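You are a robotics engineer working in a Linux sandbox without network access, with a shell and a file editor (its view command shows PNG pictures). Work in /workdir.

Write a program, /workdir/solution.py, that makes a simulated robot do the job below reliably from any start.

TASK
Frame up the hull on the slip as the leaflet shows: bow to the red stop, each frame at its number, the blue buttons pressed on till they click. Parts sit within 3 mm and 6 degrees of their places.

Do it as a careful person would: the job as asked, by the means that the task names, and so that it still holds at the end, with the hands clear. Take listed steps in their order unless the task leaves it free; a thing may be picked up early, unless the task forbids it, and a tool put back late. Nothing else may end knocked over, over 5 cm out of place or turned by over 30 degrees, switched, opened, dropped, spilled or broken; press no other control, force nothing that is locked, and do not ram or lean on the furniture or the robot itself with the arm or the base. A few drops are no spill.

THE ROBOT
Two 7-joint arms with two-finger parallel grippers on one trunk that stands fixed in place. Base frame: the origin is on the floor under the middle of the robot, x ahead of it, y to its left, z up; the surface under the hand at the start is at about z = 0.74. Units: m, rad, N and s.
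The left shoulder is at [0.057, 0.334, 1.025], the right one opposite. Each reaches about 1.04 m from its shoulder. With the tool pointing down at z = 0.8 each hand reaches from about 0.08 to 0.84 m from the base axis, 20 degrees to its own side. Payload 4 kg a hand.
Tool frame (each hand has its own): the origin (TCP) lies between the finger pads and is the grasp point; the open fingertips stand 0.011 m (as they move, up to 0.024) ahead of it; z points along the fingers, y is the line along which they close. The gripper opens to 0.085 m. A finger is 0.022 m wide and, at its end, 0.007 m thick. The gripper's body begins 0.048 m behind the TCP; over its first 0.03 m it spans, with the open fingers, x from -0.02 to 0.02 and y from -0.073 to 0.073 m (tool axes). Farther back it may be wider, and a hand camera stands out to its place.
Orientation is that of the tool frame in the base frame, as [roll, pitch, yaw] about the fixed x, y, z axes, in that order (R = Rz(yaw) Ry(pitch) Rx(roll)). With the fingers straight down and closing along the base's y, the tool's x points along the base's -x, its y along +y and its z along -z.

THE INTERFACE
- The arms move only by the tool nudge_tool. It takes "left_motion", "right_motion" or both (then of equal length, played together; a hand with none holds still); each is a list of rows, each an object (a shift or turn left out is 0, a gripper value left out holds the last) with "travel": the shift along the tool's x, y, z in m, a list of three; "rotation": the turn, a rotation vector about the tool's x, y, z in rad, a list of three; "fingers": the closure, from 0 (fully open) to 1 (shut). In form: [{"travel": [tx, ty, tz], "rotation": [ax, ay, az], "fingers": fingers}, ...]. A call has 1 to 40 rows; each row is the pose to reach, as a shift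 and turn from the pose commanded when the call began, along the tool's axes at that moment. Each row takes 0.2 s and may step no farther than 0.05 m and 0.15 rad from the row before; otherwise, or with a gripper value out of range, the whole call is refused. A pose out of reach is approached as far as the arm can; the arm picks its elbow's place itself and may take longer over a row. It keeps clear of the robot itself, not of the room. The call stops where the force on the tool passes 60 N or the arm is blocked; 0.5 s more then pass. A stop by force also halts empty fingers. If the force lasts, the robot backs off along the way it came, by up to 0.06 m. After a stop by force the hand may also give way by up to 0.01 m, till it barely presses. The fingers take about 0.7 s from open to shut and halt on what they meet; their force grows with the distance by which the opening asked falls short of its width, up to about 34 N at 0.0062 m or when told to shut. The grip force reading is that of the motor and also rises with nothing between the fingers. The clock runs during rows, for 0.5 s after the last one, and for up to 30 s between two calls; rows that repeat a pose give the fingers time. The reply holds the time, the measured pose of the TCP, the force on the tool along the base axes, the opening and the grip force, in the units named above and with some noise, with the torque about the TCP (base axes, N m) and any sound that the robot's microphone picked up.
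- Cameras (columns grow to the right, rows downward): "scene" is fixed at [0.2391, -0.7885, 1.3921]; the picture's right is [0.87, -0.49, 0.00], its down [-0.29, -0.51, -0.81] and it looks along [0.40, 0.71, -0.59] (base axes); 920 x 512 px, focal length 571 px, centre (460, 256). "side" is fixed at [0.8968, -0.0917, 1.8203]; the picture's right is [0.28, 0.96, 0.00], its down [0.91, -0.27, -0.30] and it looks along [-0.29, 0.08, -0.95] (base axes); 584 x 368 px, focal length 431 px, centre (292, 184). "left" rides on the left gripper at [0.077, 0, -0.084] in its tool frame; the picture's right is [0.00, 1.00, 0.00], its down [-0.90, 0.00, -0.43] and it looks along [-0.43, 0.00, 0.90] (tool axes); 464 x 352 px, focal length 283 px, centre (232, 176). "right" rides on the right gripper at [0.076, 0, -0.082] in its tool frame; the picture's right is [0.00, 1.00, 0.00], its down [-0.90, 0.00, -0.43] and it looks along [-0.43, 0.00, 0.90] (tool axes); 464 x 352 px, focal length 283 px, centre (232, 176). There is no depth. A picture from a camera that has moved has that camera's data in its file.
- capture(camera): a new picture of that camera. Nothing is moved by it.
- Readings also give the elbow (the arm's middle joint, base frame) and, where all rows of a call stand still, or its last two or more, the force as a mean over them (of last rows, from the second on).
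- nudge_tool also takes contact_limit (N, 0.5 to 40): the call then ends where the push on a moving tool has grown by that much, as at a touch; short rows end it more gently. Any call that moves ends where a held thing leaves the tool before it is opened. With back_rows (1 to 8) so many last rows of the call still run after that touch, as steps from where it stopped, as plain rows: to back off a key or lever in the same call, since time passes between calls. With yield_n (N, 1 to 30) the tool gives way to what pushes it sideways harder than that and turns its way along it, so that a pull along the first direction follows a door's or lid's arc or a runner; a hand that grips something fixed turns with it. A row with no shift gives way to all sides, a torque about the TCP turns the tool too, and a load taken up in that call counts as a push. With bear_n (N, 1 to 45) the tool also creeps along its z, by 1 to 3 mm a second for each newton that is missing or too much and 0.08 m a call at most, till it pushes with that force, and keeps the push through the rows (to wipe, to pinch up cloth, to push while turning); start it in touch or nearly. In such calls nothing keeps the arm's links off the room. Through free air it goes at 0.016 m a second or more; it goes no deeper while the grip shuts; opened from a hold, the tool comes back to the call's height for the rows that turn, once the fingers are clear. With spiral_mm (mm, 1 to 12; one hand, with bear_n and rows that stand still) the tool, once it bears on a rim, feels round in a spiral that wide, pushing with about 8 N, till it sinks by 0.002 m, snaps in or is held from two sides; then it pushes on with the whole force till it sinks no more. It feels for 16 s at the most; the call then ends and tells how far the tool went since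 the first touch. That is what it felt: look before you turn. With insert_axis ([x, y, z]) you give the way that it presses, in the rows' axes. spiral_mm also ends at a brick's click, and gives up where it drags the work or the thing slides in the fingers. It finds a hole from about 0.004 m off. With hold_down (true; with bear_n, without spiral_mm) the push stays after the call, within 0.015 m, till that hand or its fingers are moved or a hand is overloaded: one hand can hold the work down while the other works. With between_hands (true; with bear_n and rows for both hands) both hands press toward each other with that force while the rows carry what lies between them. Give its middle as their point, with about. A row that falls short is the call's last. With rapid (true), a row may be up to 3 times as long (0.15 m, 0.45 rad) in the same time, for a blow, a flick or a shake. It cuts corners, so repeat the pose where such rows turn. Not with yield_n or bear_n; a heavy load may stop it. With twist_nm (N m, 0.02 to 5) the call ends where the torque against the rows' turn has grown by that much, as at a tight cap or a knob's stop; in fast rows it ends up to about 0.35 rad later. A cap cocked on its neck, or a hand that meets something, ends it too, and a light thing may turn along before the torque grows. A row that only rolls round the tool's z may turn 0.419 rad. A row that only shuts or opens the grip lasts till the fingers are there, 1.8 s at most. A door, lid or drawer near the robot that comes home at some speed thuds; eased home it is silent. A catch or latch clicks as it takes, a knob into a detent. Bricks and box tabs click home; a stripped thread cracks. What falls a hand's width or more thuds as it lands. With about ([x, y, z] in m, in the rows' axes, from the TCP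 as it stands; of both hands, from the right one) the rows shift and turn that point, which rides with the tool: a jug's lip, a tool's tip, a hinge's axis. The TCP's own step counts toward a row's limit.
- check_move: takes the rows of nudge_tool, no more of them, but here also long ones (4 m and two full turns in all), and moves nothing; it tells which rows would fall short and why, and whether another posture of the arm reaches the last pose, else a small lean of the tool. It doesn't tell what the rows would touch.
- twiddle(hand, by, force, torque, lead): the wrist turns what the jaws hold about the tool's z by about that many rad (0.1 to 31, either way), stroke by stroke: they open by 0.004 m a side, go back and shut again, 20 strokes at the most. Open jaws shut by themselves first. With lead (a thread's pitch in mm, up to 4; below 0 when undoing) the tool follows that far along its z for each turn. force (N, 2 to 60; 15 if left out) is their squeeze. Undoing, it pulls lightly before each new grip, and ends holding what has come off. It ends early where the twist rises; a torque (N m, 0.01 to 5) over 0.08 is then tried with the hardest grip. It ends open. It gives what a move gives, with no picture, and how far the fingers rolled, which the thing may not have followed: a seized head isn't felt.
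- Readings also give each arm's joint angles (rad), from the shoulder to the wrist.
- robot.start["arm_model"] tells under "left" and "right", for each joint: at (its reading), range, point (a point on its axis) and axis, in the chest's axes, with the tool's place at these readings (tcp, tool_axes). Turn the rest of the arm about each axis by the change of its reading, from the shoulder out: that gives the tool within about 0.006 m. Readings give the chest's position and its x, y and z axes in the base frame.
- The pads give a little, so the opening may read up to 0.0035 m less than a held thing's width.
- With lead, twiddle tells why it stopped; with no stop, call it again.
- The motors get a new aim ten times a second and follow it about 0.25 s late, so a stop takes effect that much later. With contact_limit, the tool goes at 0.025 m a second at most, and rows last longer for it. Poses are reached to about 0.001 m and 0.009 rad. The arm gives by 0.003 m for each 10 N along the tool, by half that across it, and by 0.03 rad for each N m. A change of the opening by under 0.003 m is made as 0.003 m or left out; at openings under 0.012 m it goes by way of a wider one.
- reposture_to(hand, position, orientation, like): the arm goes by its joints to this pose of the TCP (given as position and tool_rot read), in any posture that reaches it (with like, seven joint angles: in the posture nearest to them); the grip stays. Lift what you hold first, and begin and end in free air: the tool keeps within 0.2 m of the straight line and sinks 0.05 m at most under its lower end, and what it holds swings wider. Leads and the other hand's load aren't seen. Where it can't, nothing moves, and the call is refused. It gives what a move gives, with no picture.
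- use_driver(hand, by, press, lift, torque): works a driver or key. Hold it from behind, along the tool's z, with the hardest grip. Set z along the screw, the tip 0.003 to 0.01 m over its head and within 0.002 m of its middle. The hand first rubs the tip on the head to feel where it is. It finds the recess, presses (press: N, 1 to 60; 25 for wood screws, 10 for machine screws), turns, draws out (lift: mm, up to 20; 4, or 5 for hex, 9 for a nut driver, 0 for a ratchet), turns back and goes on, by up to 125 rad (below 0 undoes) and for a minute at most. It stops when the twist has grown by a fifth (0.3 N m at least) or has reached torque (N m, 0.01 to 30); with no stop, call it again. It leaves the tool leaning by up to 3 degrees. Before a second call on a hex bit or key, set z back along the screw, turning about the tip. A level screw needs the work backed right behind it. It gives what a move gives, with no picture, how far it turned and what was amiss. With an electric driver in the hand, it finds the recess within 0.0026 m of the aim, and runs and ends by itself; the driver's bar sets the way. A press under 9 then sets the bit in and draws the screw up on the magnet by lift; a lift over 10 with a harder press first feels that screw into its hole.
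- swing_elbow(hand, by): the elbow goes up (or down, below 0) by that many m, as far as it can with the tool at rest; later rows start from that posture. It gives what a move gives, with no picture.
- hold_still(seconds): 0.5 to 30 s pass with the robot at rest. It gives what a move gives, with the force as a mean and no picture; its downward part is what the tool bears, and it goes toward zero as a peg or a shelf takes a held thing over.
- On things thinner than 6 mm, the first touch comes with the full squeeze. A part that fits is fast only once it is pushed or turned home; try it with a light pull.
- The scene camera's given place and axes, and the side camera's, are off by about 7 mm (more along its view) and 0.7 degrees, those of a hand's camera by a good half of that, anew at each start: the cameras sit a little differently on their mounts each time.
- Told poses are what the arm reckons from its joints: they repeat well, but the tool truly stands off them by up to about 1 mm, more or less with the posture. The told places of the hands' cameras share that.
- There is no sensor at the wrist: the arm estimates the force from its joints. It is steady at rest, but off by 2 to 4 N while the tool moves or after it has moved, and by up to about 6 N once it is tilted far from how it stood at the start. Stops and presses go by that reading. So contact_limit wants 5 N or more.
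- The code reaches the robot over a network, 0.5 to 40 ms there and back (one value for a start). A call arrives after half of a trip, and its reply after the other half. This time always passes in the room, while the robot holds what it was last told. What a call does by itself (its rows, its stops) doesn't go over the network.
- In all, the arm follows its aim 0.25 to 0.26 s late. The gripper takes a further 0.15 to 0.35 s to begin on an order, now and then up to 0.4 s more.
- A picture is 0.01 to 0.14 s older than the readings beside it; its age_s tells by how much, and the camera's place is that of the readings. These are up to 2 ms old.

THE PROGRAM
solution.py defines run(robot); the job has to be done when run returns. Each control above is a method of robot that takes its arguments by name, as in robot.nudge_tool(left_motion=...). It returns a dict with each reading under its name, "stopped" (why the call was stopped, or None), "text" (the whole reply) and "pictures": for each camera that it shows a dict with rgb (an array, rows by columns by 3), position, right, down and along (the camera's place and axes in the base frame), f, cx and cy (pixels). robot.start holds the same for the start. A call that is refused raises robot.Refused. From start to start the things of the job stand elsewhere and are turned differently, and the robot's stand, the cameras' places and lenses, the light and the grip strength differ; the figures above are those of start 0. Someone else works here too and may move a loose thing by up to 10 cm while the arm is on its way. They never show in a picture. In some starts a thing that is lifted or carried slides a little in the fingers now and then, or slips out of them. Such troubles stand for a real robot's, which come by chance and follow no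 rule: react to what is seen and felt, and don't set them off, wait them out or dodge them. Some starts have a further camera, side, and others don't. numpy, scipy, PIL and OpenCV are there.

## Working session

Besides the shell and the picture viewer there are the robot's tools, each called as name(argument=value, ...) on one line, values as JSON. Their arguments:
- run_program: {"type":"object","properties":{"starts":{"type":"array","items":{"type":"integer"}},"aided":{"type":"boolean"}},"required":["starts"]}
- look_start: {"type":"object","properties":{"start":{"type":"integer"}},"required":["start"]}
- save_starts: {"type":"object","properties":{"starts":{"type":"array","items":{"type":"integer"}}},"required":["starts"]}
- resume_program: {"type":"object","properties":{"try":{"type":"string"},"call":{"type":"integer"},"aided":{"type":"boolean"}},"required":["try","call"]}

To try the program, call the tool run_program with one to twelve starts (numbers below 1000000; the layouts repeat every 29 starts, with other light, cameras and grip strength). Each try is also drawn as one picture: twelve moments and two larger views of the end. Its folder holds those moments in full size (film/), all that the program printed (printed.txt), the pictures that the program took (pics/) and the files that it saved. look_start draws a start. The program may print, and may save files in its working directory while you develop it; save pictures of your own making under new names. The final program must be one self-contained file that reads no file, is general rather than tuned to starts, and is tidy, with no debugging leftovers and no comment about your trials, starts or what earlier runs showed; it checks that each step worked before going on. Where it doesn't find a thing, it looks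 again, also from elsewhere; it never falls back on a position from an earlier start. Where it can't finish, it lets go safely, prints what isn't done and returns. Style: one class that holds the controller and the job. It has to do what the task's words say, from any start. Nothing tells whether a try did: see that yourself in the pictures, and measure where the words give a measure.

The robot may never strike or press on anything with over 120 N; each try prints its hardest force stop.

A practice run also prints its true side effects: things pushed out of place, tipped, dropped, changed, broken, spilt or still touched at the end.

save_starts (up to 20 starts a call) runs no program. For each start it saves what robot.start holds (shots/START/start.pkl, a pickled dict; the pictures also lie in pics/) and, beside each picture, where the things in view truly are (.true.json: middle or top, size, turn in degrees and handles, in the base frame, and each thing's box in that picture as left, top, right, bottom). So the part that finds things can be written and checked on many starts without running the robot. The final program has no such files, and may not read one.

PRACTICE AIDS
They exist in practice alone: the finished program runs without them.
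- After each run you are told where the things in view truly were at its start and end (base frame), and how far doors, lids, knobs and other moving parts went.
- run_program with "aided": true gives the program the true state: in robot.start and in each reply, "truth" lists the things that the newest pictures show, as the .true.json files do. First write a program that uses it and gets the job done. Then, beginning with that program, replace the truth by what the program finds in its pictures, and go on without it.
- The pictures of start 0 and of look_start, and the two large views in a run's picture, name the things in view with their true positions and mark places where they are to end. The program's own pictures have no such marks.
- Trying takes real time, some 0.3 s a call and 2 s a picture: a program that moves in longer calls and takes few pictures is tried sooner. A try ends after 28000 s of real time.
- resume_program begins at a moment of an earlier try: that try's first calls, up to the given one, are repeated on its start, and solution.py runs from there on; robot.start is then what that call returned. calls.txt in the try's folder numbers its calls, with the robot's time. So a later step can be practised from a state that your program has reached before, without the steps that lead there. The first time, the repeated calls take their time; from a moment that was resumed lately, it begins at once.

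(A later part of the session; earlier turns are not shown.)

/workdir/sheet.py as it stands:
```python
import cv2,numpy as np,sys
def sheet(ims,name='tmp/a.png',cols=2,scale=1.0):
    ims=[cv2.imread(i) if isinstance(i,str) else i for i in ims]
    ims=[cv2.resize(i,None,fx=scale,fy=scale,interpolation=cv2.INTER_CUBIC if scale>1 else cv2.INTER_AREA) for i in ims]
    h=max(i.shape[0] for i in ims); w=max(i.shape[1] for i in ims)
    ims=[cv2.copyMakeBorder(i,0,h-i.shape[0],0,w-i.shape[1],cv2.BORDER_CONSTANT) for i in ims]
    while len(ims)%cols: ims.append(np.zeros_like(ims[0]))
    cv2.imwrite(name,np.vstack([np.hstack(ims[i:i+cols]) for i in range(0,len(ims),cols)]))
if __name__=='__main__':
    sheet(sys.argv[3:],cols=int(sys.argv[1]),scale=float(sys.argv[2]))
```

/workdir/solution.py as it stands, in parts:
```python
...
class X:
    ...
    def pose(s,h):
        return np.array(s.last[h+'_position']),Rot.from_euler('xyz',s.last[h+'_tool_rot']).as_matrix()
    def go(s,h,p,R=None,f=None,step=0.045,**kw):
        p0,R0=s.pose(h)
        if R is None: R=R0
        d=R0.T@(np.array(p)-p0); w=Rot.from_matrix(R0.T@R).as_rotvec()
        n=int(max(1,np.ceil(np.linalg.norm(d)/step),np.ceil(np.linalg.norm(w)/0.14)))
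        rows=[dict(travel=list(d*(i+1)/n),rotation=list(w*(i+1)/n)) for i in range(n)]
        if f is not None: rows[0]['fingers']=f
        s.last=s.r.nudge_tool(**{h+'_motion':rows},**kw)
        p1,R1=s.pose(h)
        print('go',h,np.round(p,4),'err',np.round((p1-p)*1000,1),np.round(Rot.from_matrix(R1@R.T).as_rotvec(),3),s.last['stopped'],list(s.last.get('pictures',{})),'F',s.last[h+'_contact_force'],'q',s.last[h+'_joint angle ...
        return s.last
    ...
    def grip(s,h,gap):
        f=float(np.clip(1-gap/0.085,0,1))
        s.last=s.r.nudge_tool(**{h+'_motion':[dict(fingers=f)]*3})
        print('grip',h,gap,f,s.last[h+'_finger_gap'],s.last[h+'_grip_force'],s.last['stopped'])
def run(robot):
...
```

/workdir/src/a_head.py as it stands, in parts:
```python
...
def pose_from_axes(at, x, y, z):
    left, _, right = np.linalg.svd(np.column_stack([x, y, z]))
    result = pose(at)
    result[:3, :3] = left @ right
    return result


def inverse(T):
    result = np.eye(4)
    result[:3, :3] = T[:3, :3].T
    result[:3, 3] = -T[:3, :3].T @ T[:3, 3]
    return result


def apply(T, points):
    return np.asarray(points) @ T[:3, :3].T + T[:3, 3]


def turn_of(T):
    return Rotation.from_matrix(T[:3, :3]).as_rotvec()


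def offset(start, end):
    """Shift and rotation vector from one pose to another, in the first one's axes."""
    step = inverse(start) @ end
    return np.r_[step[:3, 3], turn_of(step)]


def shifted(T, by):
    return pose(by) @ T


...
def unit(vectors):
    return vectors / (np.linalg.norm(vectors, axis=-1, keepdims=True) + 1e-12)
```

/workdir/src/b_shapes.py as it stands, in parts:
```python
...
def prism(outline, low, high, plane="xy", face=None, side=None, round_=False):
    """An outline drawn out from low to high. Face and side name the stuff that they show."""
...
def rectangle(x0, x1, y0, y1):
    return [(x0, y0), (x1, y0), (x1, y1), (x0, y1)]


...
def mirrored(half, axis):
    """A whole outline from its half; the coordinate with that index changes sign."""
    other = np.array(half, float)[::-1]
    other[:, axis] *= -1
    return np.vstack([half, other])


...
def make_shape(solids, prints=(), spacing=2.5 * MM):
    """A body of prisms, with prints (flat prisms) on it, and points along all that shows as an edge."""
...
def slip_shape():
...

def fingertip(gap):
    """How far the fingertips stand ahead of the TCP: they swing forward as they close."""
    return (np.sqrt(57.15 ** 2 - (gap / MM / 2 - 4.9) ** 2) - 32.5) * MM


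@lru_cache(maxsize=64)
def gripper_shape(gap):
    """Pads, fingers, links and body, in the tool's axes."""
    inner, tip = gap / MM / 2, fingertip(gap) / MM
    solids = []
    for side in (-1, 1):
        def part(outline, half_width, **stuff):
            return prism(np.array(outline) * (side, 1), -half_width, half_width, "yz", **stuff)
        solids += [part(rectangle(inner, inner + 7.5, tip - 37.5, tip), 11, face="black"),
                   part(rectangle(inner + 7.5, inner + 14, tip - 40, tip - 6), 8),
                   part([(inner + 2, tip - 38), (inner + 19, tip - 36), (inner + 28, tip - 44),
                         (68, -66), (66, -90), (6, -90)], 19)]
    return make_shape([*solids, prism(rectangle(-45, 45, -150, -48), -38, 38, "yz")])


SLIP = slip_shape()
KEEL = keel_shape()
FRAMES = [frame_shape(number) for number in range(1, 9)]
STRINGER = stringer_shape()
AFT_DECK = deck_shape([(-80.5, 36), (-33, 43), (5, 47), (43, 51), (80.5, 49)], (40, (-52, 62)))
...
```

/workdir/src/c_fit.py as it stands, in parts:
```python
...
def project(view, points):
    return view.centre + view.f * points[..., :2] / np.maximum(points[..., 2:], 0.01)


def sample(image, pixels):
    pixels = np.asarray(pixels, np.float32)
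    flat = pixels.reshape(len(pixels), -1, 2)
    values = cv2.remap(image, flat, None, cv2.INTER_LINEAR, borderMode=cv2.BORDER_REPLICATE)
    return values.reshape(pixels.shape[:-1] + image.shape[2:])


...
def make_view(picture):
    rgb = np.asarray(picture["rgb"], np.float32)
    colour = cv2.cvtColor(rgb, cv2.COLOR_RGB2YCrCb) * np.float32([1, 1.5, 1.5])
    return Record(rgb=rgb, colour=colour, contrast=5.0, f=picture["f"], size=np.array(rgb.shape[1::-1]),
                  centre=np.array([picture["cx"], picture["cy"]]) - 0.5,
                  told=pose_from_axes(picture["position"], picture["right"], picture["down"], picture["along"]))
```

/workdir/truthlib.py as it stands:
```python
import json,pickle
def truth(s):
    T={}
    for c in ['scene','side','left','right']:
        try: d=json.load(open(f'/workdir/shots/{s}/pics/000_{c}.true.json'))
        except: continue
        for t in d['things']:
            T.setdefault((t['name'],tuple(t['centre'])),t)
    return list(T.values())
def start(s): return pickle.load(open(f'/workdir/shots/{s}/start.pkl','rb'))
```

View /workdir/tmp/a.png

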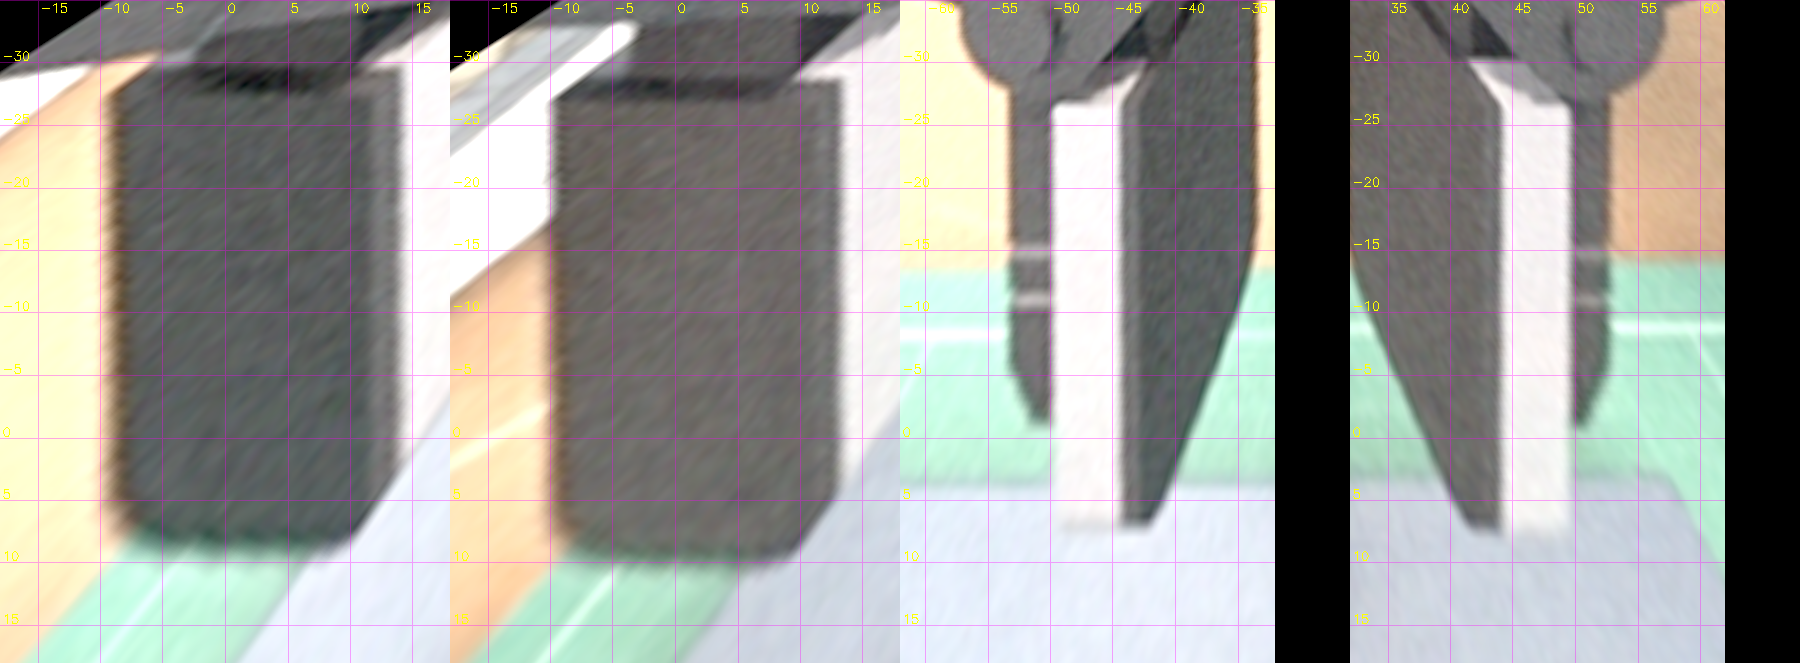

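View /workdir/tmp/b.png

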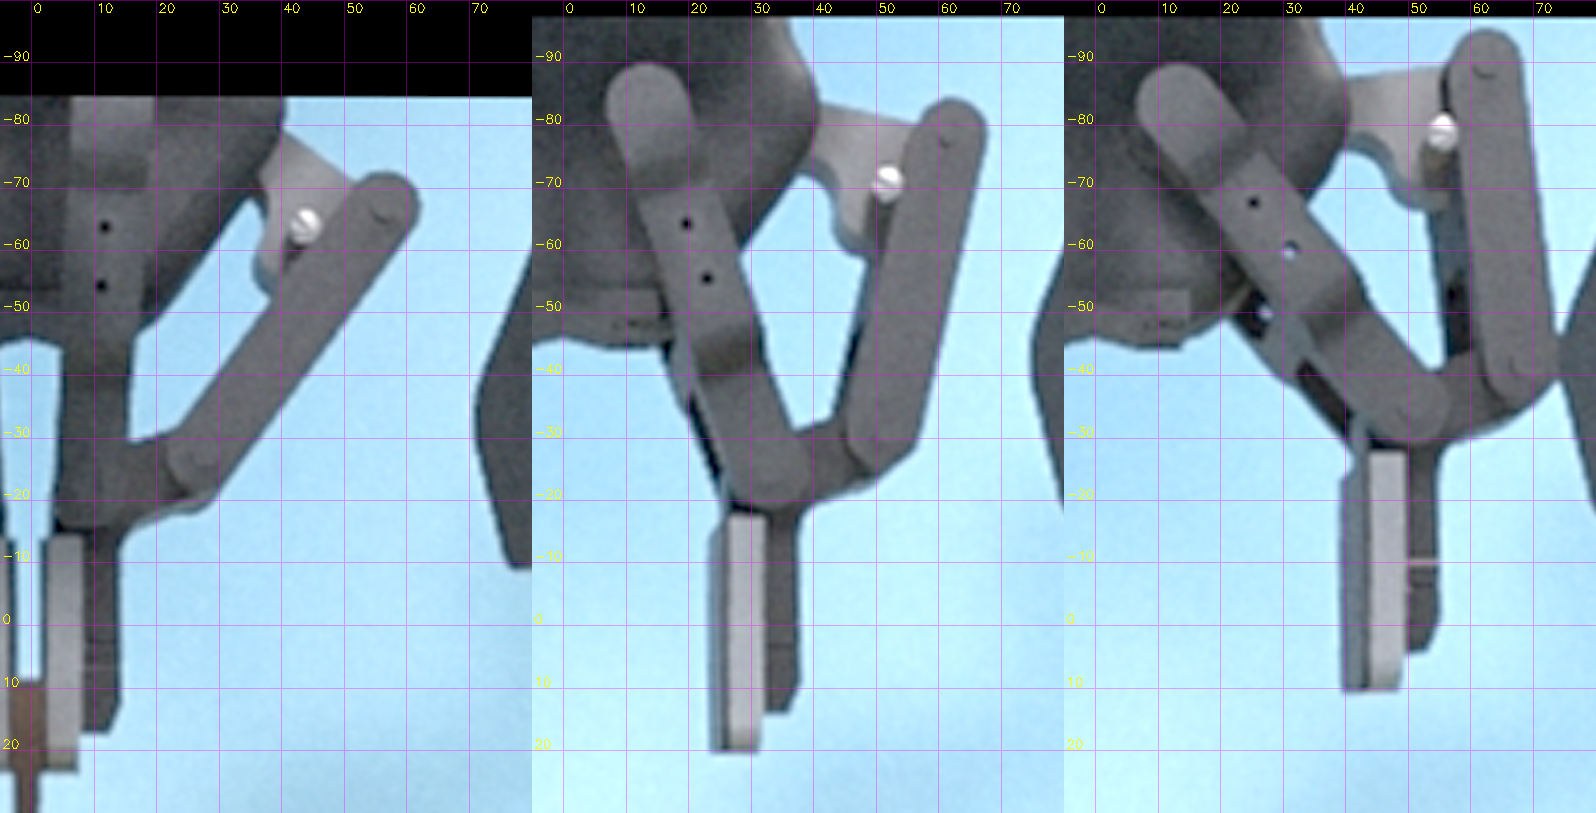

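```bash
cd /workdir; python3 - <<'E'
s=open('src/b_shapes.py').read()
a=s.index('def fingertip'); b=s.index('SLIP = slip_shape()')
s=s[:a]+'''def fingertip(gap):
    """How far the fingertips stand ahead of the TCP: they swing forward as they close."""
    return (np.sqrt(57.15 ** 2 - (gap / MM / 2 - 4.9) ** 2) - 33.0) * MM


@lru_cache(maxsize=64)
def gripper_shape(gap):
    """Pads, fingers, links and body, in the tool's axes."""
    inner, tip = gap / MM / 2, fingertip(gap) / MM
    pad = mirrored([(11, tip - 37.5), (11, tip - 6), (10.2, tip - 3), (8, tip - 0.8), (5, tip)], 0)
    elbow = np.array([(62, -66), (67, -79), (68, -90)])
    elbow = [np.interp(inner, (2, 25, 42.5), column) for column in elbow.T]
    solids = []
    for side in (-1, 1):
        def layer(outline, start, end, stuff=None):
            return prism(outline, *sorted((side * (inner + start), side * (inner + end))), "xz", stuff)
        links = [(inner + 1, tip - 39), (inner + 13, tip - 39), (inner + 28, tip - 45), elbow, (6, -90)]
        solids += [layer(pad, 0, 1, "black"), layer(pad, 1, 7, "grey"),
                   layer(rectangle(-7.5, 7.5, tip - 40, tip - 6), 7, 13),
                   prism(np.array(links) * (side, 1), -14, 14, "yz")]
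    return make_shape([*solids, prism(rectangle(-40, 40, -150, -48), -20, 20, "yz")])


'''+s[b:]
open('src/b_shapes.py','w').write(s)
E
cat > src/e_kin.py <<'E'

# ---------------------------------------------------------------- the arms' reach

def arm_model(start, hand):
    model = start["arm_model"][hand]
    chest = pose_from_axes(start["chest position"], *np.array(start["chest axes"], float))
    tool = pose_from_axes(model["tcp"], *np.array(model["tool_axes"], float))
    return Record(at=np.array(model["at"]), range=np.array(model["range"]), tool=chest @ tool,
                  points=apply(chest, model["point"]), axes=unit(np.array(model["axis"]) @ chest[:3, :3].T))


def forward(arm, joints):
    """The tool's pose at these joint angles, its Jacobian, and a point on each joint's axis."""
    T, points, axes = np.eye(4), np.zeros((7, 3)), np.zeros((7, 3))
    for k in range(7):
        points[k], axes[k] = apply(T, arm.points[k]), T[:3, :3] @ arm.axes[k]
        step = pose(turn=arm.axes[k] * (joints[k] - arm.at[k]))
        step[:3, 3] = arm.points[k] - step[:3, :3] @ arm.points[k]
        T = T @ step
    T = T @ arm.tool
    return T, np.vstack([np.cross(axes, T[:3, 3] - points).T, axes.T]), points


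def solve_arm(arm, target, joints, rounds=25):
    """Joint angles for a tool pose with the elbow up, found from the given ones, ranges aside. None if out of reach."""
    joints = np.array(joints, float)
    for _ in range(rounds):
        T, jacobian, _ = forward(arm, joints)
        error = np.r_[target[:3, 3] - T[:3, 3], 0.3 * turn_of(target @ inverse(T)), -0.1 * joints[2]]
        if np.abs(error).max() < 0.002:
            return joints
        system = np.vstack([jacobian * np.c_[[1, 1, 1, 0.3, 0.3, 0.3]], 0.1 * np.eye(7)[2]])
        step = system.T @ np.linalg.solve(system @ system.T + 1e-4 * np.eye(7), error)
        joints += step * min(1, 0.5 / np.abs(step).max())
    return None


def between(start, end, shift=0.045, turn=0.14, long_way=False):
    """Poses on the straight way from start (left out) to end, no farther apart than these steps."""
    step = offset(start, end)
    if long_way:
        step[3:] *= 1 - 2 * np.pi / np.linalg.norm(step[3:])
    count = int(np.ceil(max(np.linalg.norm(step[:3]) / shift, np.linalg.norm(step[3:]) / turn, 1e-6)))
    return [start @ pose(step[:3] * k / count, step[3:] * k / count) for k in range(1, count + 1)]

E
cat > rec.py <<'E'

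import pickle as _pickle, time as _time
class Recorder:
    "development only: keeps every call and reply"
    def __init__(self,robot):
        self._r=robot; self.start=robot.start; self.Refused=robot.Refused; self.log=[('start',{},robot.start)]
    def __getattr__(self,name):
        f=getattr(self._r,name)
        def call(**kw):
            try: r=f(**kw)
            except self._r.Refused as e:
                self.log.append((name,kw,{'refused':str(e)})); raise
            self.log.append((name,kw,r)); return r
        return call
    def save(self): _pickle.dump(self.log,open('rec.pkl','wb'))
E
cat src/[a-e]_*.py rec.py > solution.py; cat >> solution.py <<'E'
def down(yaw,pitch=0,at=(0,0,0)):
    return pose(at,yaw*DEG*Z)@pose(turn=-pitch*DEG*Y)@pose(turn=np.pi*Y)
class Ex:
    def __init__(s,r): s.r=r; s.last=r.start
    def tool(s,h):
        T=pose(s.last[h+'_position']); T[:3,:3]=Rotation.from_euler('xyz',s.last[h+'_tool_rot']).as_matrix(); return T
    def rows(s,h,poses):
        T=s.tool(h); return [dict(travel=list(offset(T,P)[:3]),rotation=list(offset(T,P)[3:])) for P in poses]
    def show(s,h,P,tag):
        T=s.tool(h); print(tag,h,'t',s.last['clock'],'err',np.round((T[:3,3]-P[:3,3])*1000,1),np.round(turn_of(T@inverse(P))*1000,1),s.last['stopped'],'F',s.last[h+'_contact_force'],s.last[h+'_joint angles'])
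    def go(s,h,P,tag='go',shift=0.045,**kw):
        s.last=s.r.nudge_tool(**{h+'_motion':s.rows(h,between(s.tool(h),P,shift))},**kw); s.show(h,P,tag)
    def hold(s,h,P,t=0.5):
        s.last=s.r.hold_still(seconds=t); s.show(h,P,'hold')
    def grip(s,h,g):
        s.last=s.r.nudge_tool(**{h+'_motion':[dict(fingers=float(1-g/0.085))]}); print('grip',g,s.last['clock'],s.last[h+'_finger_gap'],s.last[h+'_grip_force'])
def run(robot):
    r=Recorder(robot); x=Ex(r)
    try: explore(r,x)
    finally: r.save()
def explore(r,x):
    h='left'
    arm=arm_model(r.start,h)
    c=r.check_move(left_motion=x.rows(h,[down(90,0,[0.45,0.3,1.0]),down(180,0,[0.9,0.3,1.0])])); print(c)
    c=r.check_move(left_motion=x.rows(h,[down(90,0,[0.45,0.3,1.0])])); print(c)
    x.go(h,down(90,0,[0.45,0.3,1.0]))
    x.go('right',down(-90,0,[0.4,-0.5,1.05]))
    P=down(180,0,[0.43,0.2,0.9]); x.go(h,P)
    print('fk',np.round(offset(forward(arm,x.last['left_joint angles'])[0],x.tool(h))*1000,1), solve_arm(arm,P,x.last['left_joint angles']))
    for t in(0.5,0.5,1): x.hold(h,P,t)
    for k in range(3): x.go(h,P,'again')
    for d in([0.0003,0,0],[0.0006,0,0],[0.0003,0,0],[0,0,0],[0,0.0005,0],[0,0.001,0],[0,0,0],[0,0,-0.0005],[0,0,-0.001]):
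        x.go(h,shifted(P,d),'small'+str(d))
    x.grip(h,0.03); x.grip(h,0)
    P=down(180,0,[0.43,0.21,0.80]); x.go(h,P); x.go(h,P); x.hold(h,P)
    T0=x.tool(h)
    for k in range(1,5):
        s=x.r.nudge_tool(left_motion=[dict(travel=[0,0,0.005])]); x.last=s; x.show(h,shifted(T0,[0,0,-0.005*k]),'rel')
    Q=down(180,0,[0.43,0.21,0.765]); x.go(h,Q,'touch',0.002,contact_limit=6); print(x.last['text']); print(x.last.keys())
    x.hold(h,Q)
    for k in range(4):
        x.last=x.r.nudge_tool(left_motion=[dict(travel=[0,0,0.001])]); x.show(h,Q,'deeper'); 
    x.hold(h,Q)
    x.go(h,P)
    x.go(h,Q,'touch',0.005,contact_limit=6); x.hold(h,Q)
    x.go(h,P)
    x.go(h,shifted(Q,[0,0,0.008]),'near')
    x.last=x.r.nudge_tool(left_motion=[dict()]*5,bear_n=8); x.show(h,Q,'bear'); print(x.last['text'])
    x.go(h,down(180,0,[0.43,0.21,0.9]))
    x.last=r.reposture_to(hand='left',position=[0.45,0.4,1.0],orientation=list(Rotation.from_matrix(down(200)[:3,:3]).as_euler('xyz')),like=list(solve_arm(arm,down(200,0,[0.45,0.4,1.0]),x.last['left_joint angles'])))
    x.show(h,down(200,0,[0.45,0.4,1.0]),'repost')
E
```

```text
(no output)
```

run_program(starts=[8], aided=true)

```text
start 8: the program ran to its end; ended at 46 s after 44 calls; force stops 0; side effects: none; picture: runs/006_start8/film.png
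truly, at the start (base frame, m): building slip middle [0.487, 0.015, 0.763], turned -90.0 degrees; keel middle [0.379, 0.012, 0.785], turned -90.0 degrees; hull frame middle [0.353, 0.364, 0.773], turned -90.0 degrees; hull frame middle [0.477, 0.321, 0.773], turned -90.0 degrees; hull frame middle [0.353, 0.278, 0.773], turned -90.0 degrees; hull frame middle [0.477, 0.407, 0.773], turned -90.0 degrees; hull frame middle [0.477, 0.278, 0.773], turned -90.0 degrees; hull frame middle [0.353, 0.321, 0.773], turned -90.0 degrees; hull frame middle [0.477, 0.364, 0.773], turned -90.0 degrees; hull frame middle [0.353, 0.407, 0.773], turned -90.0 degrees; stringer middle [0.278, -0.042, 0.756], turned -108.0 degrees; stringer middle [0.339, 0.02, 0.756], turned -90.0 degrees; aft deck middle [0.373, -0.303, 0.765], turned -90.0 degrees; fore deck middle [0.503, -0.307, 0.765], turned -90.0 degrees; deck button middle [0.286, -0.348, 0.755], turned -16.0 degrees; deck button middle [0.281, -0.414, 0.755], turned -41.0 degrees
truly, at the end (base frame, m): building slip middle [0.487, 0.015, 0.763], turned -90.0 degrees; keel middle [0.379, 0.012, 0.785], turned -90.0 degrees; hull frame middle [0.353, 0.364, 0.773], turned -90.0 degrees; hull frame middle [0.477, 0.321, 0.773], turned -90.0 degrees; hull frame middle [0.353, 0.278, 0.773], turned -90.0 degrees; hull frame middle [0.477, 0.407, 0.773], turned -90.0 degrees; hull frame middle [0.477, 0.278, 0.773], turned -90.0 degrees; hull frame middle [0.353, 0.321, 0.773], turned -90.0 degrees; hull frame middle [0.477, 0.364, 0.773], turned -90.0 degrees; hull frame middle [0.353, 0.407, 0.773], turned -90.0 degrees; stringer middle [0.278, -0.042, 0.756], turned -108.0 degrees; stringer middle [0.339, 0.02, 0.756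], turned -90.0 degrees; aft deck middle [0.373, -0.303, 0.765], turned -90.0 degrees; fore deck middle [0.503, -0.307, 0.765], turned -90.0 degrees; deck button middle [0.286, -0.348, 0.755], turned -16.0 degrees; deck button middle [0.281, -0.414, 0.755], turned -41.0 degrees
.049, -0.065, 0.456, -0.248]
deeper left t 34.2 err [ 0.7 -0.5  6.2] [-1.6 -0.   0. ] None F [-4.8, 0.4, 8.9] [0.344, 0.637, 0.047, 2.046, -0.065, 0.459, -0.248]
deeper left t 34.9 err [ 0.6 -0.5  6.2] [-1.6 -2.  -0. ] None F [-3.9, 0.4, 10.9] [0.344, 0.637, 0.047, 2.047, -0.065, 0.457, -0.248]
hold left t 35.9 err [ 0.6 -0.5  6.2] [-1.6 -2.  -0. ] None F [-3.9, 0.5, 10.8] [0.344, 0.637, 0.047, 2.047, -0.065, 0.457, -0.248]
go left t 36.8 err [ 0.6  0.6 -4.1] [-1.6 -4.   2. ] None F [-2.6, 1.9, -0.1] [0.347, 0.578, 0.054, 2.039, -0.059, 0.524, -0.251]
touch left t 38.8 err [-0.7  0.2  6.3] [-1.6 -2.  -0. ] stopped in row 7 (left hand): the force on the tool changed by as much as was asked; the commanded pose now lies on the row's line, as far along as the tool got F [-2.6, 1.1, 2.0] [0.344, 0.635, 0.047, 2.054, -0.065, 0.452, -0.248]
hold left t 39.8 err [-0.5  0.2  6.3] [-1.6 -4.  -0. ] None F [-2.7, 1.2, 1.2] [0.344, 0.635, 0.047, 2.054, -0.065, 0.452, -0.248]
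go left t 40.6 err [ 0.6 -0.3  0.1] [-0.6  5.   2. ] None F [-1.0, -0.8, 0.1] [0.347, 0.572, 0.054, 2.025, -0.059, 0.552, -0.253]
near left t 41.5 err [-0.7  0.4 -0.3] [-0.6  2.   0. ] None F [-1.2, -0.6, 0.2] [0.344, 0.634, 0.047, 2.049, -0.065, 0.464, -0.248]
bear left t 43.0 err [-0.2 -0.1  6.2] [-0.6 -0.   0. ] None F [-2.2, -0.7, 6.7] [0.344, 0.637, 0.047, 2.049, -0.065, 0.457, -0.248]
clock: 43.0
left_position: [0.4298, 0.2099, 0.7712]
left_tool_rot: [3.141, 0.0, 0.0]
left_contact_force: [-2.2, -0.7, 6.7]
left_mean force: [-2.25, -0.69, 6.94]
left_wrist_torque: [0.13, -0.12, -0.03]
left_finger_gap: 0.0
left_grip_force: 28.3
left_joint angles: [0.344, 0.637, 0.047, 2.049, -0.065, 0.457, -0.248]
left_elbow: [0.2978, 0.2511, 1.363]
right_position: [0.4001, -0.5, 1.05]
right_tool_rot: [3.138, 0.002, 1.574]
right_contact_force: [-0.1, -0.7, 0.0]
right_mean force: [-0.1, -0.72, 0.03]
right_wrist_torque: [0.09, -0.14, 0.05]
right_finger_gap: 0.0851
right_grip_force: 0.0
right_joint angles: [-0.463, 0.18, 0.005, 1.646, 0.0, 1.312, 2.042]
right_elbow: [0.1251, -0.3682, 1.439]
left joints allow a turn about the tool's z of: [4.538, -3.84]
chest position: [0.0, 0.0, 1.0249]
chest axes: [[1.0, 0.0, 0.0001], [0.0, 1.0, 0.0], [-0.0001, 0.0, 1.0]]
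go left t 44.2 err [ 0.   0.  -3.1] [ 0.6 -2.   0. ] None F [-1.9, -0.2, -0.9] [0.365, 0.375, 0.07, 1.927, -0.033, 0.84, -0.278]
repost left t 46.3 err [-0.1  0.7  0.5] [ 0.5 -3.  -0.1] None F [-1.6, 0.2, -0.4] [-0.171, 0.253, 0.014, 1.717, -0.003, 1.168, -0.162]
```

```bash
cd /workdir; d=$(ls -d runs/* | tail -1); cut -c1-900 $d/printed.txt | grep -v '^right_\|^chest' | head -75
```

```text
{'stopped': None, 'text': 'left hand would fall short: row 2 (row 2: joint 6, 7 at its end (1 is at the shoulder); short by 0.246 m and 2.566 rad; no clear posture reaches the last pose from here)', 'left hand would fall short': 'row 2 (row 2: joint 6, 7 at its end (1 is at the shoulder); short by 0.246 m and 2.566 rad; no clear posture reaches the last pose from here)', 'truth': [{'name': 'building slip', 'centre': [0.487, 0.015, 0.763], 'size': [0.38, 0.09, 0.03], 'yaw': -90.0, 'tilt': 0, 'foot_top_z': [0.748, 0.778]}, {'name': 'keel', 'centre': [0.379, 0.012, 0.785], 'size': [0.34, 0.004, 0.075], 'yaw': -90.0, 'tilt': 0, 'foot_top_z': [0.748, 0.823]}, {'name': 'hull frame', 'centre': [0.353, 0.364, 0.773], 'size': [0.004, 0.072, 0.05], 'yaw': -90.0, 'tilt': 0, 'foot_top_z': [0.748, 0.798]}, {'name': 'hull frame', 'centre': [0.477, 0.321, 0.773], 'size': [0.004, 0.084, 0.05], 'yaw': -9
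{'stopped': None, 'text': 'every row is in reach', 'every row is in reach': '', 'truth': [{'name': 'building slip', 'centre': [0.487, 0.015, 0.763], 'size': [0.38, 0.09, 0.03], 'yaw': -90.0, 'tilt': 0, 'foot_top_z': [0.748, 0.778]}, {'name': 'keel', 'centre': [0.379, 0.012, 0.785], 'size': [0.34, 0.004, 0.075], 'yaw': -90.0, 'tilt': 0, 'foot_top_z': [0.748, 0.823]}, {'name': 'hull frame', 'centre': [0.353, 0.364, 0.773], 'size': [0.004, 0.072, 0.05], 'yaw': -90.0, 'tilt': 0, 'foot_top_z': [0.748, 0.798]}, {'name': 'hull frame', 'centre': [0.477, 0.321, 0.773], 'size': [0.004, 0.084, 0.05], 'yaw': -90.0, 'tilt': 0, 'foot_top_z': [0.748, 0.798]}, {'name': 'hull frame', 'centre': [0.353, 0.278, 0.773], 'size': [0.004, 0.092, 0.05], 'yaw': -90.0, 'tilt': 0, 'foot_top_z': [0.748, 0.798]}, {'name': 'hull frame', 'centre': [0.477, 0.407, 0.773], 'size': [0.004, 0.1, 0.05], 'yaw': -90.0, 'tilt':
go left t 3.0 err [-0.6 -0.6 -0.1] [ 2.  -1.6  1.8] None F [-1.5, -0.4, 0.8] [-0.056, 0.251, -0.168, 1.728, 0.047, 1.164, 1.445]
go right t 5.9 err [ 0.3 -1.2  0.1] [ 3.  -3.6  1.2] None F [0.2, 0.1, 0.5] [-0.468, 0.182, 0.007, 1.644, -0.007, 1.314, 2.049]
go left t 8.9 err [ 0.1  0.2 -0.6] [ 0.6  2.  -2. ] None F [-2.8, 1.3, 0.1] [0.387, 0.379, 0.072, 1.911, -0.037, 0.855, -0.295]
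fk [ 0.1  0.3 -0.3  1.   0.6  1.7] [ 3.36007522e-01  3.77128342e-01  1.45809327e-03  1.90943785e+00
 -8.89720446e-04  8.53697875e-01 -3.33553900e-01]
hold left t 9.9 err [ 0.3  0.  -0.4] [ 0.6  2.  -2. ] None F [-2.9, 0.3, 0.2] [0.389, 0.379, 0.072, 1.909, -0.037, 0.857, -0.295]
hold left t 10.9 err [ 0.3  0.  -0.3] [ 0.6  2.  -2. ] None F [-2.9, 0.4, 0.2] [0.389, 0.379, 0.072, 1.909, -0.037, 0.857, -0.295]
hold left t 12.4 err [ 0.3  0.  -0.3] [ 0.6  2.  -2. ] None F [-3.1, 0.2, 0.1] [0.389, 0.379, 0.072, 1.909, -0.037, 0.857, -0.295]
again left t 13.1 err [ 0.3  0.  -0.3] [ 0.6  2.  -2. ] None F [-3.0, 0.4, 0.2] [0.389, 0.379, 0.072, 1.909, -0.037, 0.857, -0.295]
again left t 13.8 err [-0.4  0.2  0.7] [-1.6 -7.   5. ] None F [-0.9, -0.6, 0.8] [0.393, 0.37, 0.075, 1.92, -0.035, 0.846, -0.305]
again left t 14.5 err [-0.5  0.2 -0.5] [ 0.6  2.  -2. ] None F [-1.1, -0.4, -0.2] [0.389, 0.377, 0.072, 1.913, -0.035, 0.855, -0.295]
small[0.0003, 0, 0] left t 15.2 err [0.9 0.  0.3] [ 0.6  2.  -2. ] None F [-1.4, -0.8, 0.1] [0.387, 0.379, 0.072, 1.906, -0.037, 0.859, -0.295]
small[0.0006, 0, 0] left t 15.9 err [-0.3  0.1 -0.9] [ 0.6  2.  -3. ] None F [-2.5, -1.3, 0.3] [0.387, 0.379, 0.072, 1.911, -0.037, 0.853, -0.295]
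small[0.0003, 0, 0] left t 16.6 err [ 0.5 -1.   0.9] [-0.4  2.   5. ] None F [-2.7, -0.3, -1.7] [0.391, 0.377, 0.073, 1.906, -0.037, 0.86, -0.305]
small[0, 0, 0] left t 17.3 err [-0.3  0.8 -0.1] [-1.6 -7.   5. ] None F [-1.7, 0.7, -1.0] [0.391, 0.372, 0.075, 1.922, -0.035, 0.843, -0.304]
small[0, 0.0005, 0] left t 18.1 err [-0.4  0.4 -0.2] [ 0.4  2.  -4. ] None F [-1.7, 0.4, 0.8] [0.387, 0.377, 0.072, 1.913, -0.035, 0.855, -0.293]
small[0, 0.001, 0] left t 18.8 err [-0.3 -0.2 -0.1] [ 0.4  2.  -4. ] None F [-1.8, 0.2, 0.7] [0.387, 0.377, 0.072, 1.913, -0.035, 0.855, -0.293]
small[0, 0, 0] left t 19.5 err [ 0.9 -0.5 -0.3] [0.6 2.  5. ] None F [-1.9, 0.3, 0.7] [0.391, 0.379, 0.073, 1.909, -0.037, 0.857, -0.304]
small[0, 0, -0.0005] left t 20.2 err [-0.3 -0.4  0.4] [-1.6 -9.  -3. ] None F [-1.8, 0.2, 0.2] [0.391, 0.372, 0.072, 1.92, -0.033, 0.843, -0.298]
small[0, 0, -0.001] left t 20.9 err [-0.2  0.5 -0.4] [ 0.6  2.  -4. ] None F [-2.4, 0.6, -0.3] [0.386, 0.379, 0.072, 1.915, -0.037, 0.852, -0.293]
grip 0.03 22.4 0.0301 0.1
grip 0 23.5 0.0 31.0
go left t 24.6 err [-0.9 -0.3  0.3] [0.6 3.  3. ] None F [-1.3, -1.1, 1.4] [0.351, 0.569, 0.054, 2.032, -0.059, 0.546, -0.257]
go left t 25.3 err [ 0.3 -0.5  0.1] [-0.4  4.  -7. ] None F [-1.8, 0.1, 0.9] [0.347, 0.571, 0.052, 2.028, -0.056, 0.546, -0.25]
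hold left t 26.3 err [ 0.2 -0.5  0.1] [-0.4  4.  -5. ] None F [-1.7, 0.4, 0.8] [0.349, 0.571, 0.052, 2.028, -0.058, 0.546, -0.25]
rel left t 27.0 err [ 0.4  0.  -0.4] [-0. -2.  0.] None F [-1.8, 0.4, -0.2] [0.346, 0.583, 0.051, 2.03, -0.058, 0.532, -0.248]
rel left t 27.7 err [0.3 0.2 1. ] [-0. -2.  0.] None F [-3.1, -1.4, 3.7] [0.346, 0.592, 0.051, 2.033, -0.059, 0.52, -0.248]
rel left t 28.4 err [0.2 0.2 5.8] [-1.2 -6.   0. ] None F [-5.4, -0.5, 13.9] [0.346, 0.59, 0.049, 2.039, -0.059, 0.511, -0.246]
rel left t 29.1 err [-0.7  0.5 -1.9] [0. 1. 0.] None F [-2.4, 0.9, -1.9] [0.344, 0.621, 0.047, 2.042, -0.061, 0.485, -0.244]
touch left t 31.1 err [ 0.6 -0.5  6.3] [-1.6 -2.  -0. ] stopped in row 7 (left hand): the force on the tool changed by as much as was asked; the commanded pose now lies on the row's line, as far along as the tool got F [-2.0, -0.3, 1.9] [0.346, 0.635, 0.047, 2.049, -0.065, 0.454, -0.25]
clock: 31.1
left_position: [0.4306, 0.2095, 0.7713]
left_tool_rot: [3.14, -0.002, 0.0]
left_contact_force: [-2.0, -0.3, 1.9]
left_wrist_torque: [-0.07, -0.27, -0.08]
left_finger_gap: 0.0
left_grip_force: 28.1
left_joint angles: [0.346, 0.635, 0.047, 2.049, -0.065, 0.454, -0.25]
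left_elbow: [0.297, 0.2511, 1.3629]
left joints allow a turn about the tool's z of: [4.538, -3.84]
stopped in row 7 (left hand): the force on the tool changed by as much as was asked; the commanded pose now lies on the row's line, as far along as the tool got
dict_keys(['stopped', 'text', 'clock', 'left_position', 'left_tool_rot', 'left_contact_force', 'left_wrist_torque', 'left_finger_gap', 'left_grip_force', 'left_joint angles', 'left_elbow', 'right_position', 'right_tool_rot', 'right_contact_force', 'right_wrist_torque', 'right_finger_gap', 'right_grip_force', 'right_joint angles', 'right_elbow', "left joints allow a turn about the tool's z of", 'chest position', 'chest axes', 'stopped in row 7 (left hand)', 'truth', 'pictures'])
hold left t 32.1 err [ 0.6 -0.5  6.3] [-1.6 -4.  -0. ] None F [-1.9, -0.5, 1.7] [0.346, 0.635, 0.047, 2.051, -0.065, 0.454, -0.25]
deeper left t 32.8 err [ 0.6 -0.5  6.3] [-1.6 -0.   0. ] None F [-3.7, -0.1, 4.1] [0.344, 0.637, 0.047, 2.047, -0.065, 0.457, -0.248]
deeper left t 33.5 err [ 0.6 -0.5  6.3] [-1.6 -2.  -0. ] None F [-2.8, 0.0, 6.3] [0.344, 0.637, 0.047, 2.049, -0.065, 0.456, -0.248]
deeper left t 34.2 err [ 0.7 -0.5  6.2] [-1.6 -0.   0. ] None F [-4.8, 0.4, 8.9] [0.344, 0.637, 0.047, 2.046, -0.065, 0.459, -0.248]
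deeper left t 34.9 err [ 0.6 -0.5  6.2] [-1.6 -2.  -0. ] None F [-3.9, 0.4, 10.9] [0.344, 0.637, 0.047, 2.047, -0.065, 0.457, -0.248]
hold left t 35.9 err [ 0.6 -0.5  6.2] [-1.6 -2.  -0. ] None F [-3.9, 0.5, 10.8] [0.344, 0.637, 0.047, 2.047, -0.065, 0.457, -0.248]
go left t 36.8 err [ 0.6  0.6 -4.1] [-1.6 -4.   2. ] None F [-2.6, 1.9, -0.1] [0.347, 0.578, 0.054, 2.039, -0.059, 0.524, -0.251]
touch left t 38.8 err [-0.7  0.2  6.3] [-1.6 -2.  -0. ] stopped in row 7 (left hand): the force on the tool changed by as much as was asked; the commanded pose now lies on the row's line, as far along as the tool got F [-2.6, 1.1, 2.0] [0.344, 0.635, 0.047, 2.054, -0.065, 0.452, -0.248]
hold left t 39.8 err [-0.5  0.2  6.3] [-1.6 -4.  -0. ] None F [-2.7, 1.2, 1.2] [0.344, 0.635, 0.047, 2.054, -0.065, 0.452, -0.248]
go left t 40.6 err [ 0.6 -0.3  0.1] [-0.6  5.   2. ] None F [-1.0, -0.8, 0.1] [0.347, 0.572, 0.054, 2.025, -0.059, 0.552, -0.253]
near left t 41.5 err [-0.7  0.4 -0.3] [-0.6  2.   0. ] None F [-1.2, -0.6, 0.2] [0.344, 0.634, 0.047, 2.049, -0.065, 0.464, -0.248]
bear left t 43.0 err [-0.2 -0.1  6.2] [-0.6 -0.   0. ] None F [-2.2, -0.7, 6.7] [0.344, 0.637, 0.047, 2.049, -0.065, 0.457, -0.248]
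clock: 43.0
left_position: [0.4298, 0.2099, 0.7712]
left_tool_rot: [3.141, 0.0, 0.0]
left_contact_force: [-2.2, -0.7, 6.7]
left_mean force: [-2.25, -0.69, 6.94]
left_wrist_torque: [0.13, -0.12, -0.03]
left_finger_gap: 0.0
left_grip_force: 28.3
left_joint angles: [0.344, 0.637, 0.047, 2.049, -0.065, 0.457, -0.248]
left_elbow: [0.2978, 0.2511, 1.363]
left joints allow a turn about the tool's z of: [4.538, -3.84]
go left t 44.2 err [ 0.   0.  -3.1] [ 0.6 -2.   0. ] None F [-1.9, -0.2, -0.9] [0.365, 0.375, 0.07, 1.927, -0.033, 0.84, -0.278]
repost left t 46.3 err [-0.1  0.7  0.5] [ 0.5 -3.  -0.1] None F [-1.6, 0.2, -0.4] [-0.171, 0.253, 0.014, 1.717, -0.003, 1.168, -0.162]
```

```bash
cd /workdir; cat > t3.py <<'E'
from lib import *
from truthlib import *
for s in range(29):
    st=start(s); T=truth(s); k=np.array([t for t in T if t['name']=='keel'][0]['centre'])
    xs=np.arange(0.1,1.0,0.005); ys=np.arange(-0.8,0.8,0.005)
    P=np.stack(np.meshgrid(xs,ys,[0.748],indexing='ij'),-1)[:,:,0]
    votes=0
    for c,p in st['pictures'].items():
        v=make_view(p); px=project(v,apply(inverse(v.told),P))
        col=sample(v.rgb,px); ok=((px>0)&(px<v.size-1)).all(-1)
        votes=votes+(ok&(col[...,1]>1.15*col[...,0])&(col[...,1]>1.03*col[...,2]))
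    m=cv2.morphologyEx((votes>0).astype('u1'),cv2.MORPH_CLOSE,np.ones((5,5)))
    n,lab,stt,_=cv2.connectedComponentsWithStats(m); i=1+stt[1:,4].argmax()
    Q=P[lab==i][:,:2]-k[:2]
    print(s,np.percentile(Q,[0.3,99.7],axis=0).T.ravel(),[ (c,np.round(st['pictures'][c]['position'],1).tolist(),int(st['pictures'][c]['f'])) for c in('scene',)],np.round([st['left_joint angles'][i] for i in(2,6)]+[st['right_joint angles'][i] for i in(2,6)],1))
E
python3 t3.py | head -14
python3 - <<'E'
s=open('/workdir/solution.py').read()
s=s[:s.index('def explore')]+'''
def explore(r,x):
    T=r.start['truth']; k=np.array([t for t in T if t['name']=='keel'][0]['centre']); sl=[t for t in T if t['name']=='building slip'][0]
    for h in HANDS:
        arm=arm_model(r.start,h)
        for yy in (0.33,0.11):
            y=k[1]+0.03+(yy if h=='left' else -yy)
            C=down(180,-25.5)@M0; C[:3,3]=[k[0]+0.01,y,1.13]
            P=C@inverse(M0)
            if yy==0.33:
                q=np.array(x.last[h+'_joint angles']); 
                x.go(h,down(90*np.sign(q[6])*(1 if h=='left' else -1),0,(P[:3,3]+x.tool(h)[:3,3])/2))
            x.go(h,P); x.hold(h,P); r.capture(camera=h)
        c=np.array(sl['centre'])+[0,0.06 if h=='left' else -0.06,0]
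        for yaw,pitch,g in((180,0,0.085),(110,0,0.03),(250,0,0.018)):
            x.grip(h,g)
            P=down(yaw,pitch,c+[0,0,0.13]); x.go(h,P); x.hold(h,P); r.capture(camera=h)
        x.go(h,down(180,0,[0.4,0.5 if h=='left' else -0.5,1.0]))
    r.capture(camera='scene')
    if abs(k[0]-0.529)<0.002 and abs(k[1]-0.012)<0.002 and abs(sl['centre'][0]-0.658)<0.002:
        h='left'; T0=x.tool(h)
        for name,row in (('x',dict(travel=[0.00025,0,0])),('y',dict(travel=[0,0.00025,0])),('yaw',dict(rotation=[0,0,0.002]))):
            o=[]
            for sg in [1]*10+[-1]*10:
                x.last=r.nudge_tool(left_motion=[{a:[sg*c for c in b] for a,b in row.items()}])
                o.append(np.round(offset(T0,x.tool(h))*1000,1))
            print(name); print(np.array(o).T)
M0=pose([0.077,0,-0.0848],[-0.3488,-0.3488,1.543])
np.set_printoptions(suppress=True,linewidth=200)
'''
open('/workdir/solution.py','w').write(s)
E
```

```text
0 [-0.164  0.181 -0.427  0.428] [('scene', [0.2, -0.8, 1.4], 571)] [-1.2  2.5 -0.7  2.5]
1 [-0.126  0.194 -0.425  0.435] [('scene', [-0.1, 0.7, 1.4], 641)] [ 1.  -2.7 -0.1  2.3]
2 [-0.119  0.186 -0.437  0.433] [('scene', [0.4, -0.7, 1.5], 481)] [-1.6  2.5 -0.4  2.4]
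3 [-0.119  0.186 -0.432  0.433] [('scene', [0.3, -0.7, 1.5], 542)] [-0.4  2.8 -0.3  2.5]
4 [-0.119  0.201 -0.422  0.433] [('scene', [0.2, 0.6, 1.6], 622)] [ 1.2 -2.6 -0.8  2.5]
5 [-0.124  0.196 -0.422  0.443] [('scene', [1.1, 0.4, 1.7], 676)] [ 0.9 -2.7 -0.1  2.4]
6 [-0.114  0.191 -0.432  0.438] [('scene', [0.8, -0.8, 1.8], 612)] [-0.9  2.5 -1.   2.5]
7 [-0.114  0.191 -0.422  0.433] [('scene', [0.1, -1.0, 1.6], 703)] [ 0.6 -2.7 -0.2  2.4]
8 [-0.114  0.191 -0.432  0.428] [('scene', [0.3, -0.8, 1.4], 518)] [-0.5  2.8 -0.5  2.4]
9 [-0.114  0.181 -0.422  0.428] [('scene', [1.0, 0.2, 1.7], 703)] [ 1.1 -2.6 -0.4  2.5]
10 [-0.114  0.206 -0.417  0.453] [('scene', [0.3, -0.8, 1.5], 575)] [-0.4  2.9 -0.5  2.5]
11 [-0.109  0.206 -0.432  0.438] [('scene', [0.9, -0.6, 1.5], 472)] [-1.5  2.6 -0.8  2.5]
12 [-0.116  0.189 -0.433  0.437] [('scene', [0.2, -0.9, 1.4], 575)] [-0.7  2.5 -0.8  2.5]
13 [-0.109  0.186 -0.432  0.433] [('scene', [0.3, -1.0, 1.8], 703)] [-0.6  2.7 -1.   2.5]
```

run_program(starts=[0], aided=true)

```text
start 0: the program ran to its end; ended at 100 s after 101 calls; force stops 0; side effects: none; picture: runs/007_start0/film.png
truly, at the start (base frame, m): building slip middle [0.658, 0.063, 0.763], turned -91.0 degrees; keel middle [0.529, 0.012, 0.785], turned -90.0 degrees; hull frame middle [0.503, 0.364, 0.773], turned -90.0 degrees; hull frame middle [0.627, 0.321, 0.773], turned -90.0 degrees; hull frame middle [0.503, 0.278, 0.773], turned -90.0 degrees; hull frame middle [0.627, 0.407, 0.773], turned -90.0 degrees; hull frame middle [0.627, 0.278, 0.773], turned -90.0 degrees; hull frame middle [0.503, 0.321, 0.773], turned -90.0 degrees; hull frame middle [0.627, 0.364, 0.773], turned -90.0 degrees; hull frame middle [0.503, 0.407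, 0.773], turned -90.0 degrees; stringer middle [0.453, 0.02, 0.756], turned -90.0 degrees; stringer middle [0.579, 0.018, 0.756], turned 94.0 degrees; aft deck middle [0.523, -0.302, 0.765], turned -90.0 degrees; fore deck middle [0.73, -0.335, 0.759], turned 19.0 degrees; deck button middle [0.407, -0.325, 0.748], turned 89.0 degrees; deck button middle [0.435, -0.393, 0.755], turned 98.0 degrees
truly, at the end (base frame, m): building slip middle [0.658, 0.063, 0.763], turned -91.0 degrees; keel middle [0.529, 0.012, 0.785], turned -90.0 degrees; hull frame middle [0.503, 0.364, 0.773], turned -90.0 degrees; hull frame middle [0.627, 0.321, 0.773], turned -90.0 degrees; hull frame middle [0.503, 0.278, 0.773], turned -90.0 degrees; hull frame middle [0.627, 0.407, 0.773], turned -90.0 degrees; hull frame middle [0.627, 0.278, 0.773], turned -90.0 degrees; hull frame middle [0.503, 0.321, 0.773], turned -90.0 degrees; hull frame middle [0.627, 0.364, 0.773], turned -90.0 degrees; hull frame middle [0.503, 0.407, 0.773], turned -90.0 degrees; stringer middle [0.453, 0.02, 0.756], turned -90.0 degrees; stringer middle [0.579, 0.018, 0.756], turned 94.0 degrees; aft deck middle [0.523, -0.302, 0.765], turned -90.0 degrees; fore deck middle [0.73, -0.335, 0.759], turned 19.0 degrees; deck button middle [0.407, -0.325, 0.748], turned 89.0 degrees; deck button middle [0.435, -0.393, 0.755], turned 98.0 degrees
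.7 -3.3] None F [-0.3, 0.3, -0.1] [0.511, 1.073, 0.026, 0.571, -0.024, 1.494, -1.723]
hold right t 46.6 err [ 0.1  0.2 -0.6] [ 3.1 -2.7 -1.3] None F [-0.4, 0.4, 0.0] [0.511, 1.073, 0.026, 0.571, -0.024, 1.494, -1.721]
grip 0.018 47.8 0.0175 0.0
go right t 51.9 err [ 0.2 -0.7  1.2] [-2.4 -0.8  2.3] None F [-1.0, -0.9, 0.2] [0.435, 1.098, -0.309, 0.548, 0.276, 1.52, 0.63]
hold right t 53.0 err [-0.2 -0.3  0.7] [-2.7  1.4  0.3] None F [-1.1, -0.9, -0.2] [0.435, 1.098, -0.309, 0.548, 0.276, 1.52, 0.628]
go right t 56.2 err [-0.7 -0.3 -1. ] [ 4.6 -5.  -2. ] None F [-2.2, -0.2, 0.9] [-0.508, 0.22, -0.042, 1.768, 0.002, 1.152, 0.464]
x
[[ 0.   0.   0.   0.9  0.7  0.7  0.7  1.7  1.6  1.6  1.6  1.6  1.6  0.8  0.8  0.8  0.8  0.8  0.8 -0. ]
 [ 0.1  0.1  0.1  0.2  0.1  0.1  0.1  0.4  0.4  0.4  0.4  0.4  0.4 -0.1 -0.1 -0.1 -0.1 -0.1 -0.1 -0.6]
 [-0.  -0.  -0.  -0.2 -0.4 -0.3 -0.3 -0.4 -0.3 -0.3 -0.3 -0.3 -0.3  0.  -0.1  0.   0.   0.   0.  -0.2]
 [ 0.   0.   0.   0.   0.   0.   0.   0.   0.   0.   0.   0.   0.   0.   0.   0.   0.   0.   0.   0. ]
 [ 0.   0.   0.   0.   0.   0.   0.   0.   0.   0.   0.   0.   0.   0.   0.   0.   0.   0.   0.   0. ]
 [ 0.   0.   0.   0.   0.   0.   0.   0.   0.   0.   0.   0.   0.   0.   0.   0.   0.   0.   0.   0. ]]
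y
[[ 0.1 -0.7 -0.6  0.7  0.5  0.5  0.   0.2  0.2 -0.2 -0.2  0.2  0.1  0.1  0.1  0.1  0.1 -0.2 -0.2 -0.2]
 [-0.6  0.5  0.4  1.   1.   1.   1.7  1.5  1.5  2.4  2.3  1.3  1.4  1.4  1.4  1.4  1.4 -0.2 -0.1 -0.1]
 [-0.3 -0.3 -0.4 -0.3 -0.2 -0.2 -0.2 -0.3 -0.2 -0.1 -0.2 -0.3 -0.3 -0.3 -0.3 -0.3 -0.3 -0.3 -0.1 -0.2]
 [ 0.   0.   0.   0.   0.   0.  -0.   0.   0.   0.   0.   0.   0.   0.   0.   0.   0.   0.   0.   0. ]
 [ 0.   0.   0.   0.   0.   0.  -2.   0.   0.   0.   0.   0.   0.   0.   0.   0.   0.   0.   0.   0. ]
 [ 0.   0.   0.   0.   0.   0.   0.   0.   0.   0.   0.   0.   0.   0.   0.   0.   0.   0.   0.   0. ]]
yaw
[[-0.2 -0.1 -0.2 -0.2 -0.2 -0.2 -0.1 -0.2 -0.1 -0.1 -0.2 -0.1 -0.1 -0.1 -0.1 -0.1 -0.1 -0.1 -0.1 -0.1]
 [-0.1 -0.1 -0.1 -0.1 -0.1 -0.1 -0.  -0.1 -0.  -0.1 -0.1 -0.1 -0.  -0.  -0.  -0.  -0.  -0.  -0.  -0.1]
 [-0.2 -0.2 -0.2 -0.2 -0.2 -0.2 -0.2 -0.3 -0.2 -0.2 -0.2 -0.2 -0.2 -0.2 -0.2 -0.3 -0.2 -0.2 -0.1 -0.3]
 [ 0.   0.   0.  -0.  -0.  -0.  -0.  -0.  -0.  -0.  -0.  -0.  -0.  -0.  -0.  -0.  -0.  -0.   0.   0. ]
 [ 0.   0.   0.   0.1  0.1  0.1  0.1  0.1  0.1  0.1  0.1  0.1  0.1  0.1  0.1  0.1  0.1  0.1 -1.  -1. ]
 [ 0.   0.   0.   9.   9.   9.   9.  18.  18.  18.  18.  18.  18.  18.   9.   9.   9.   9.   0.   0. ]]
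```

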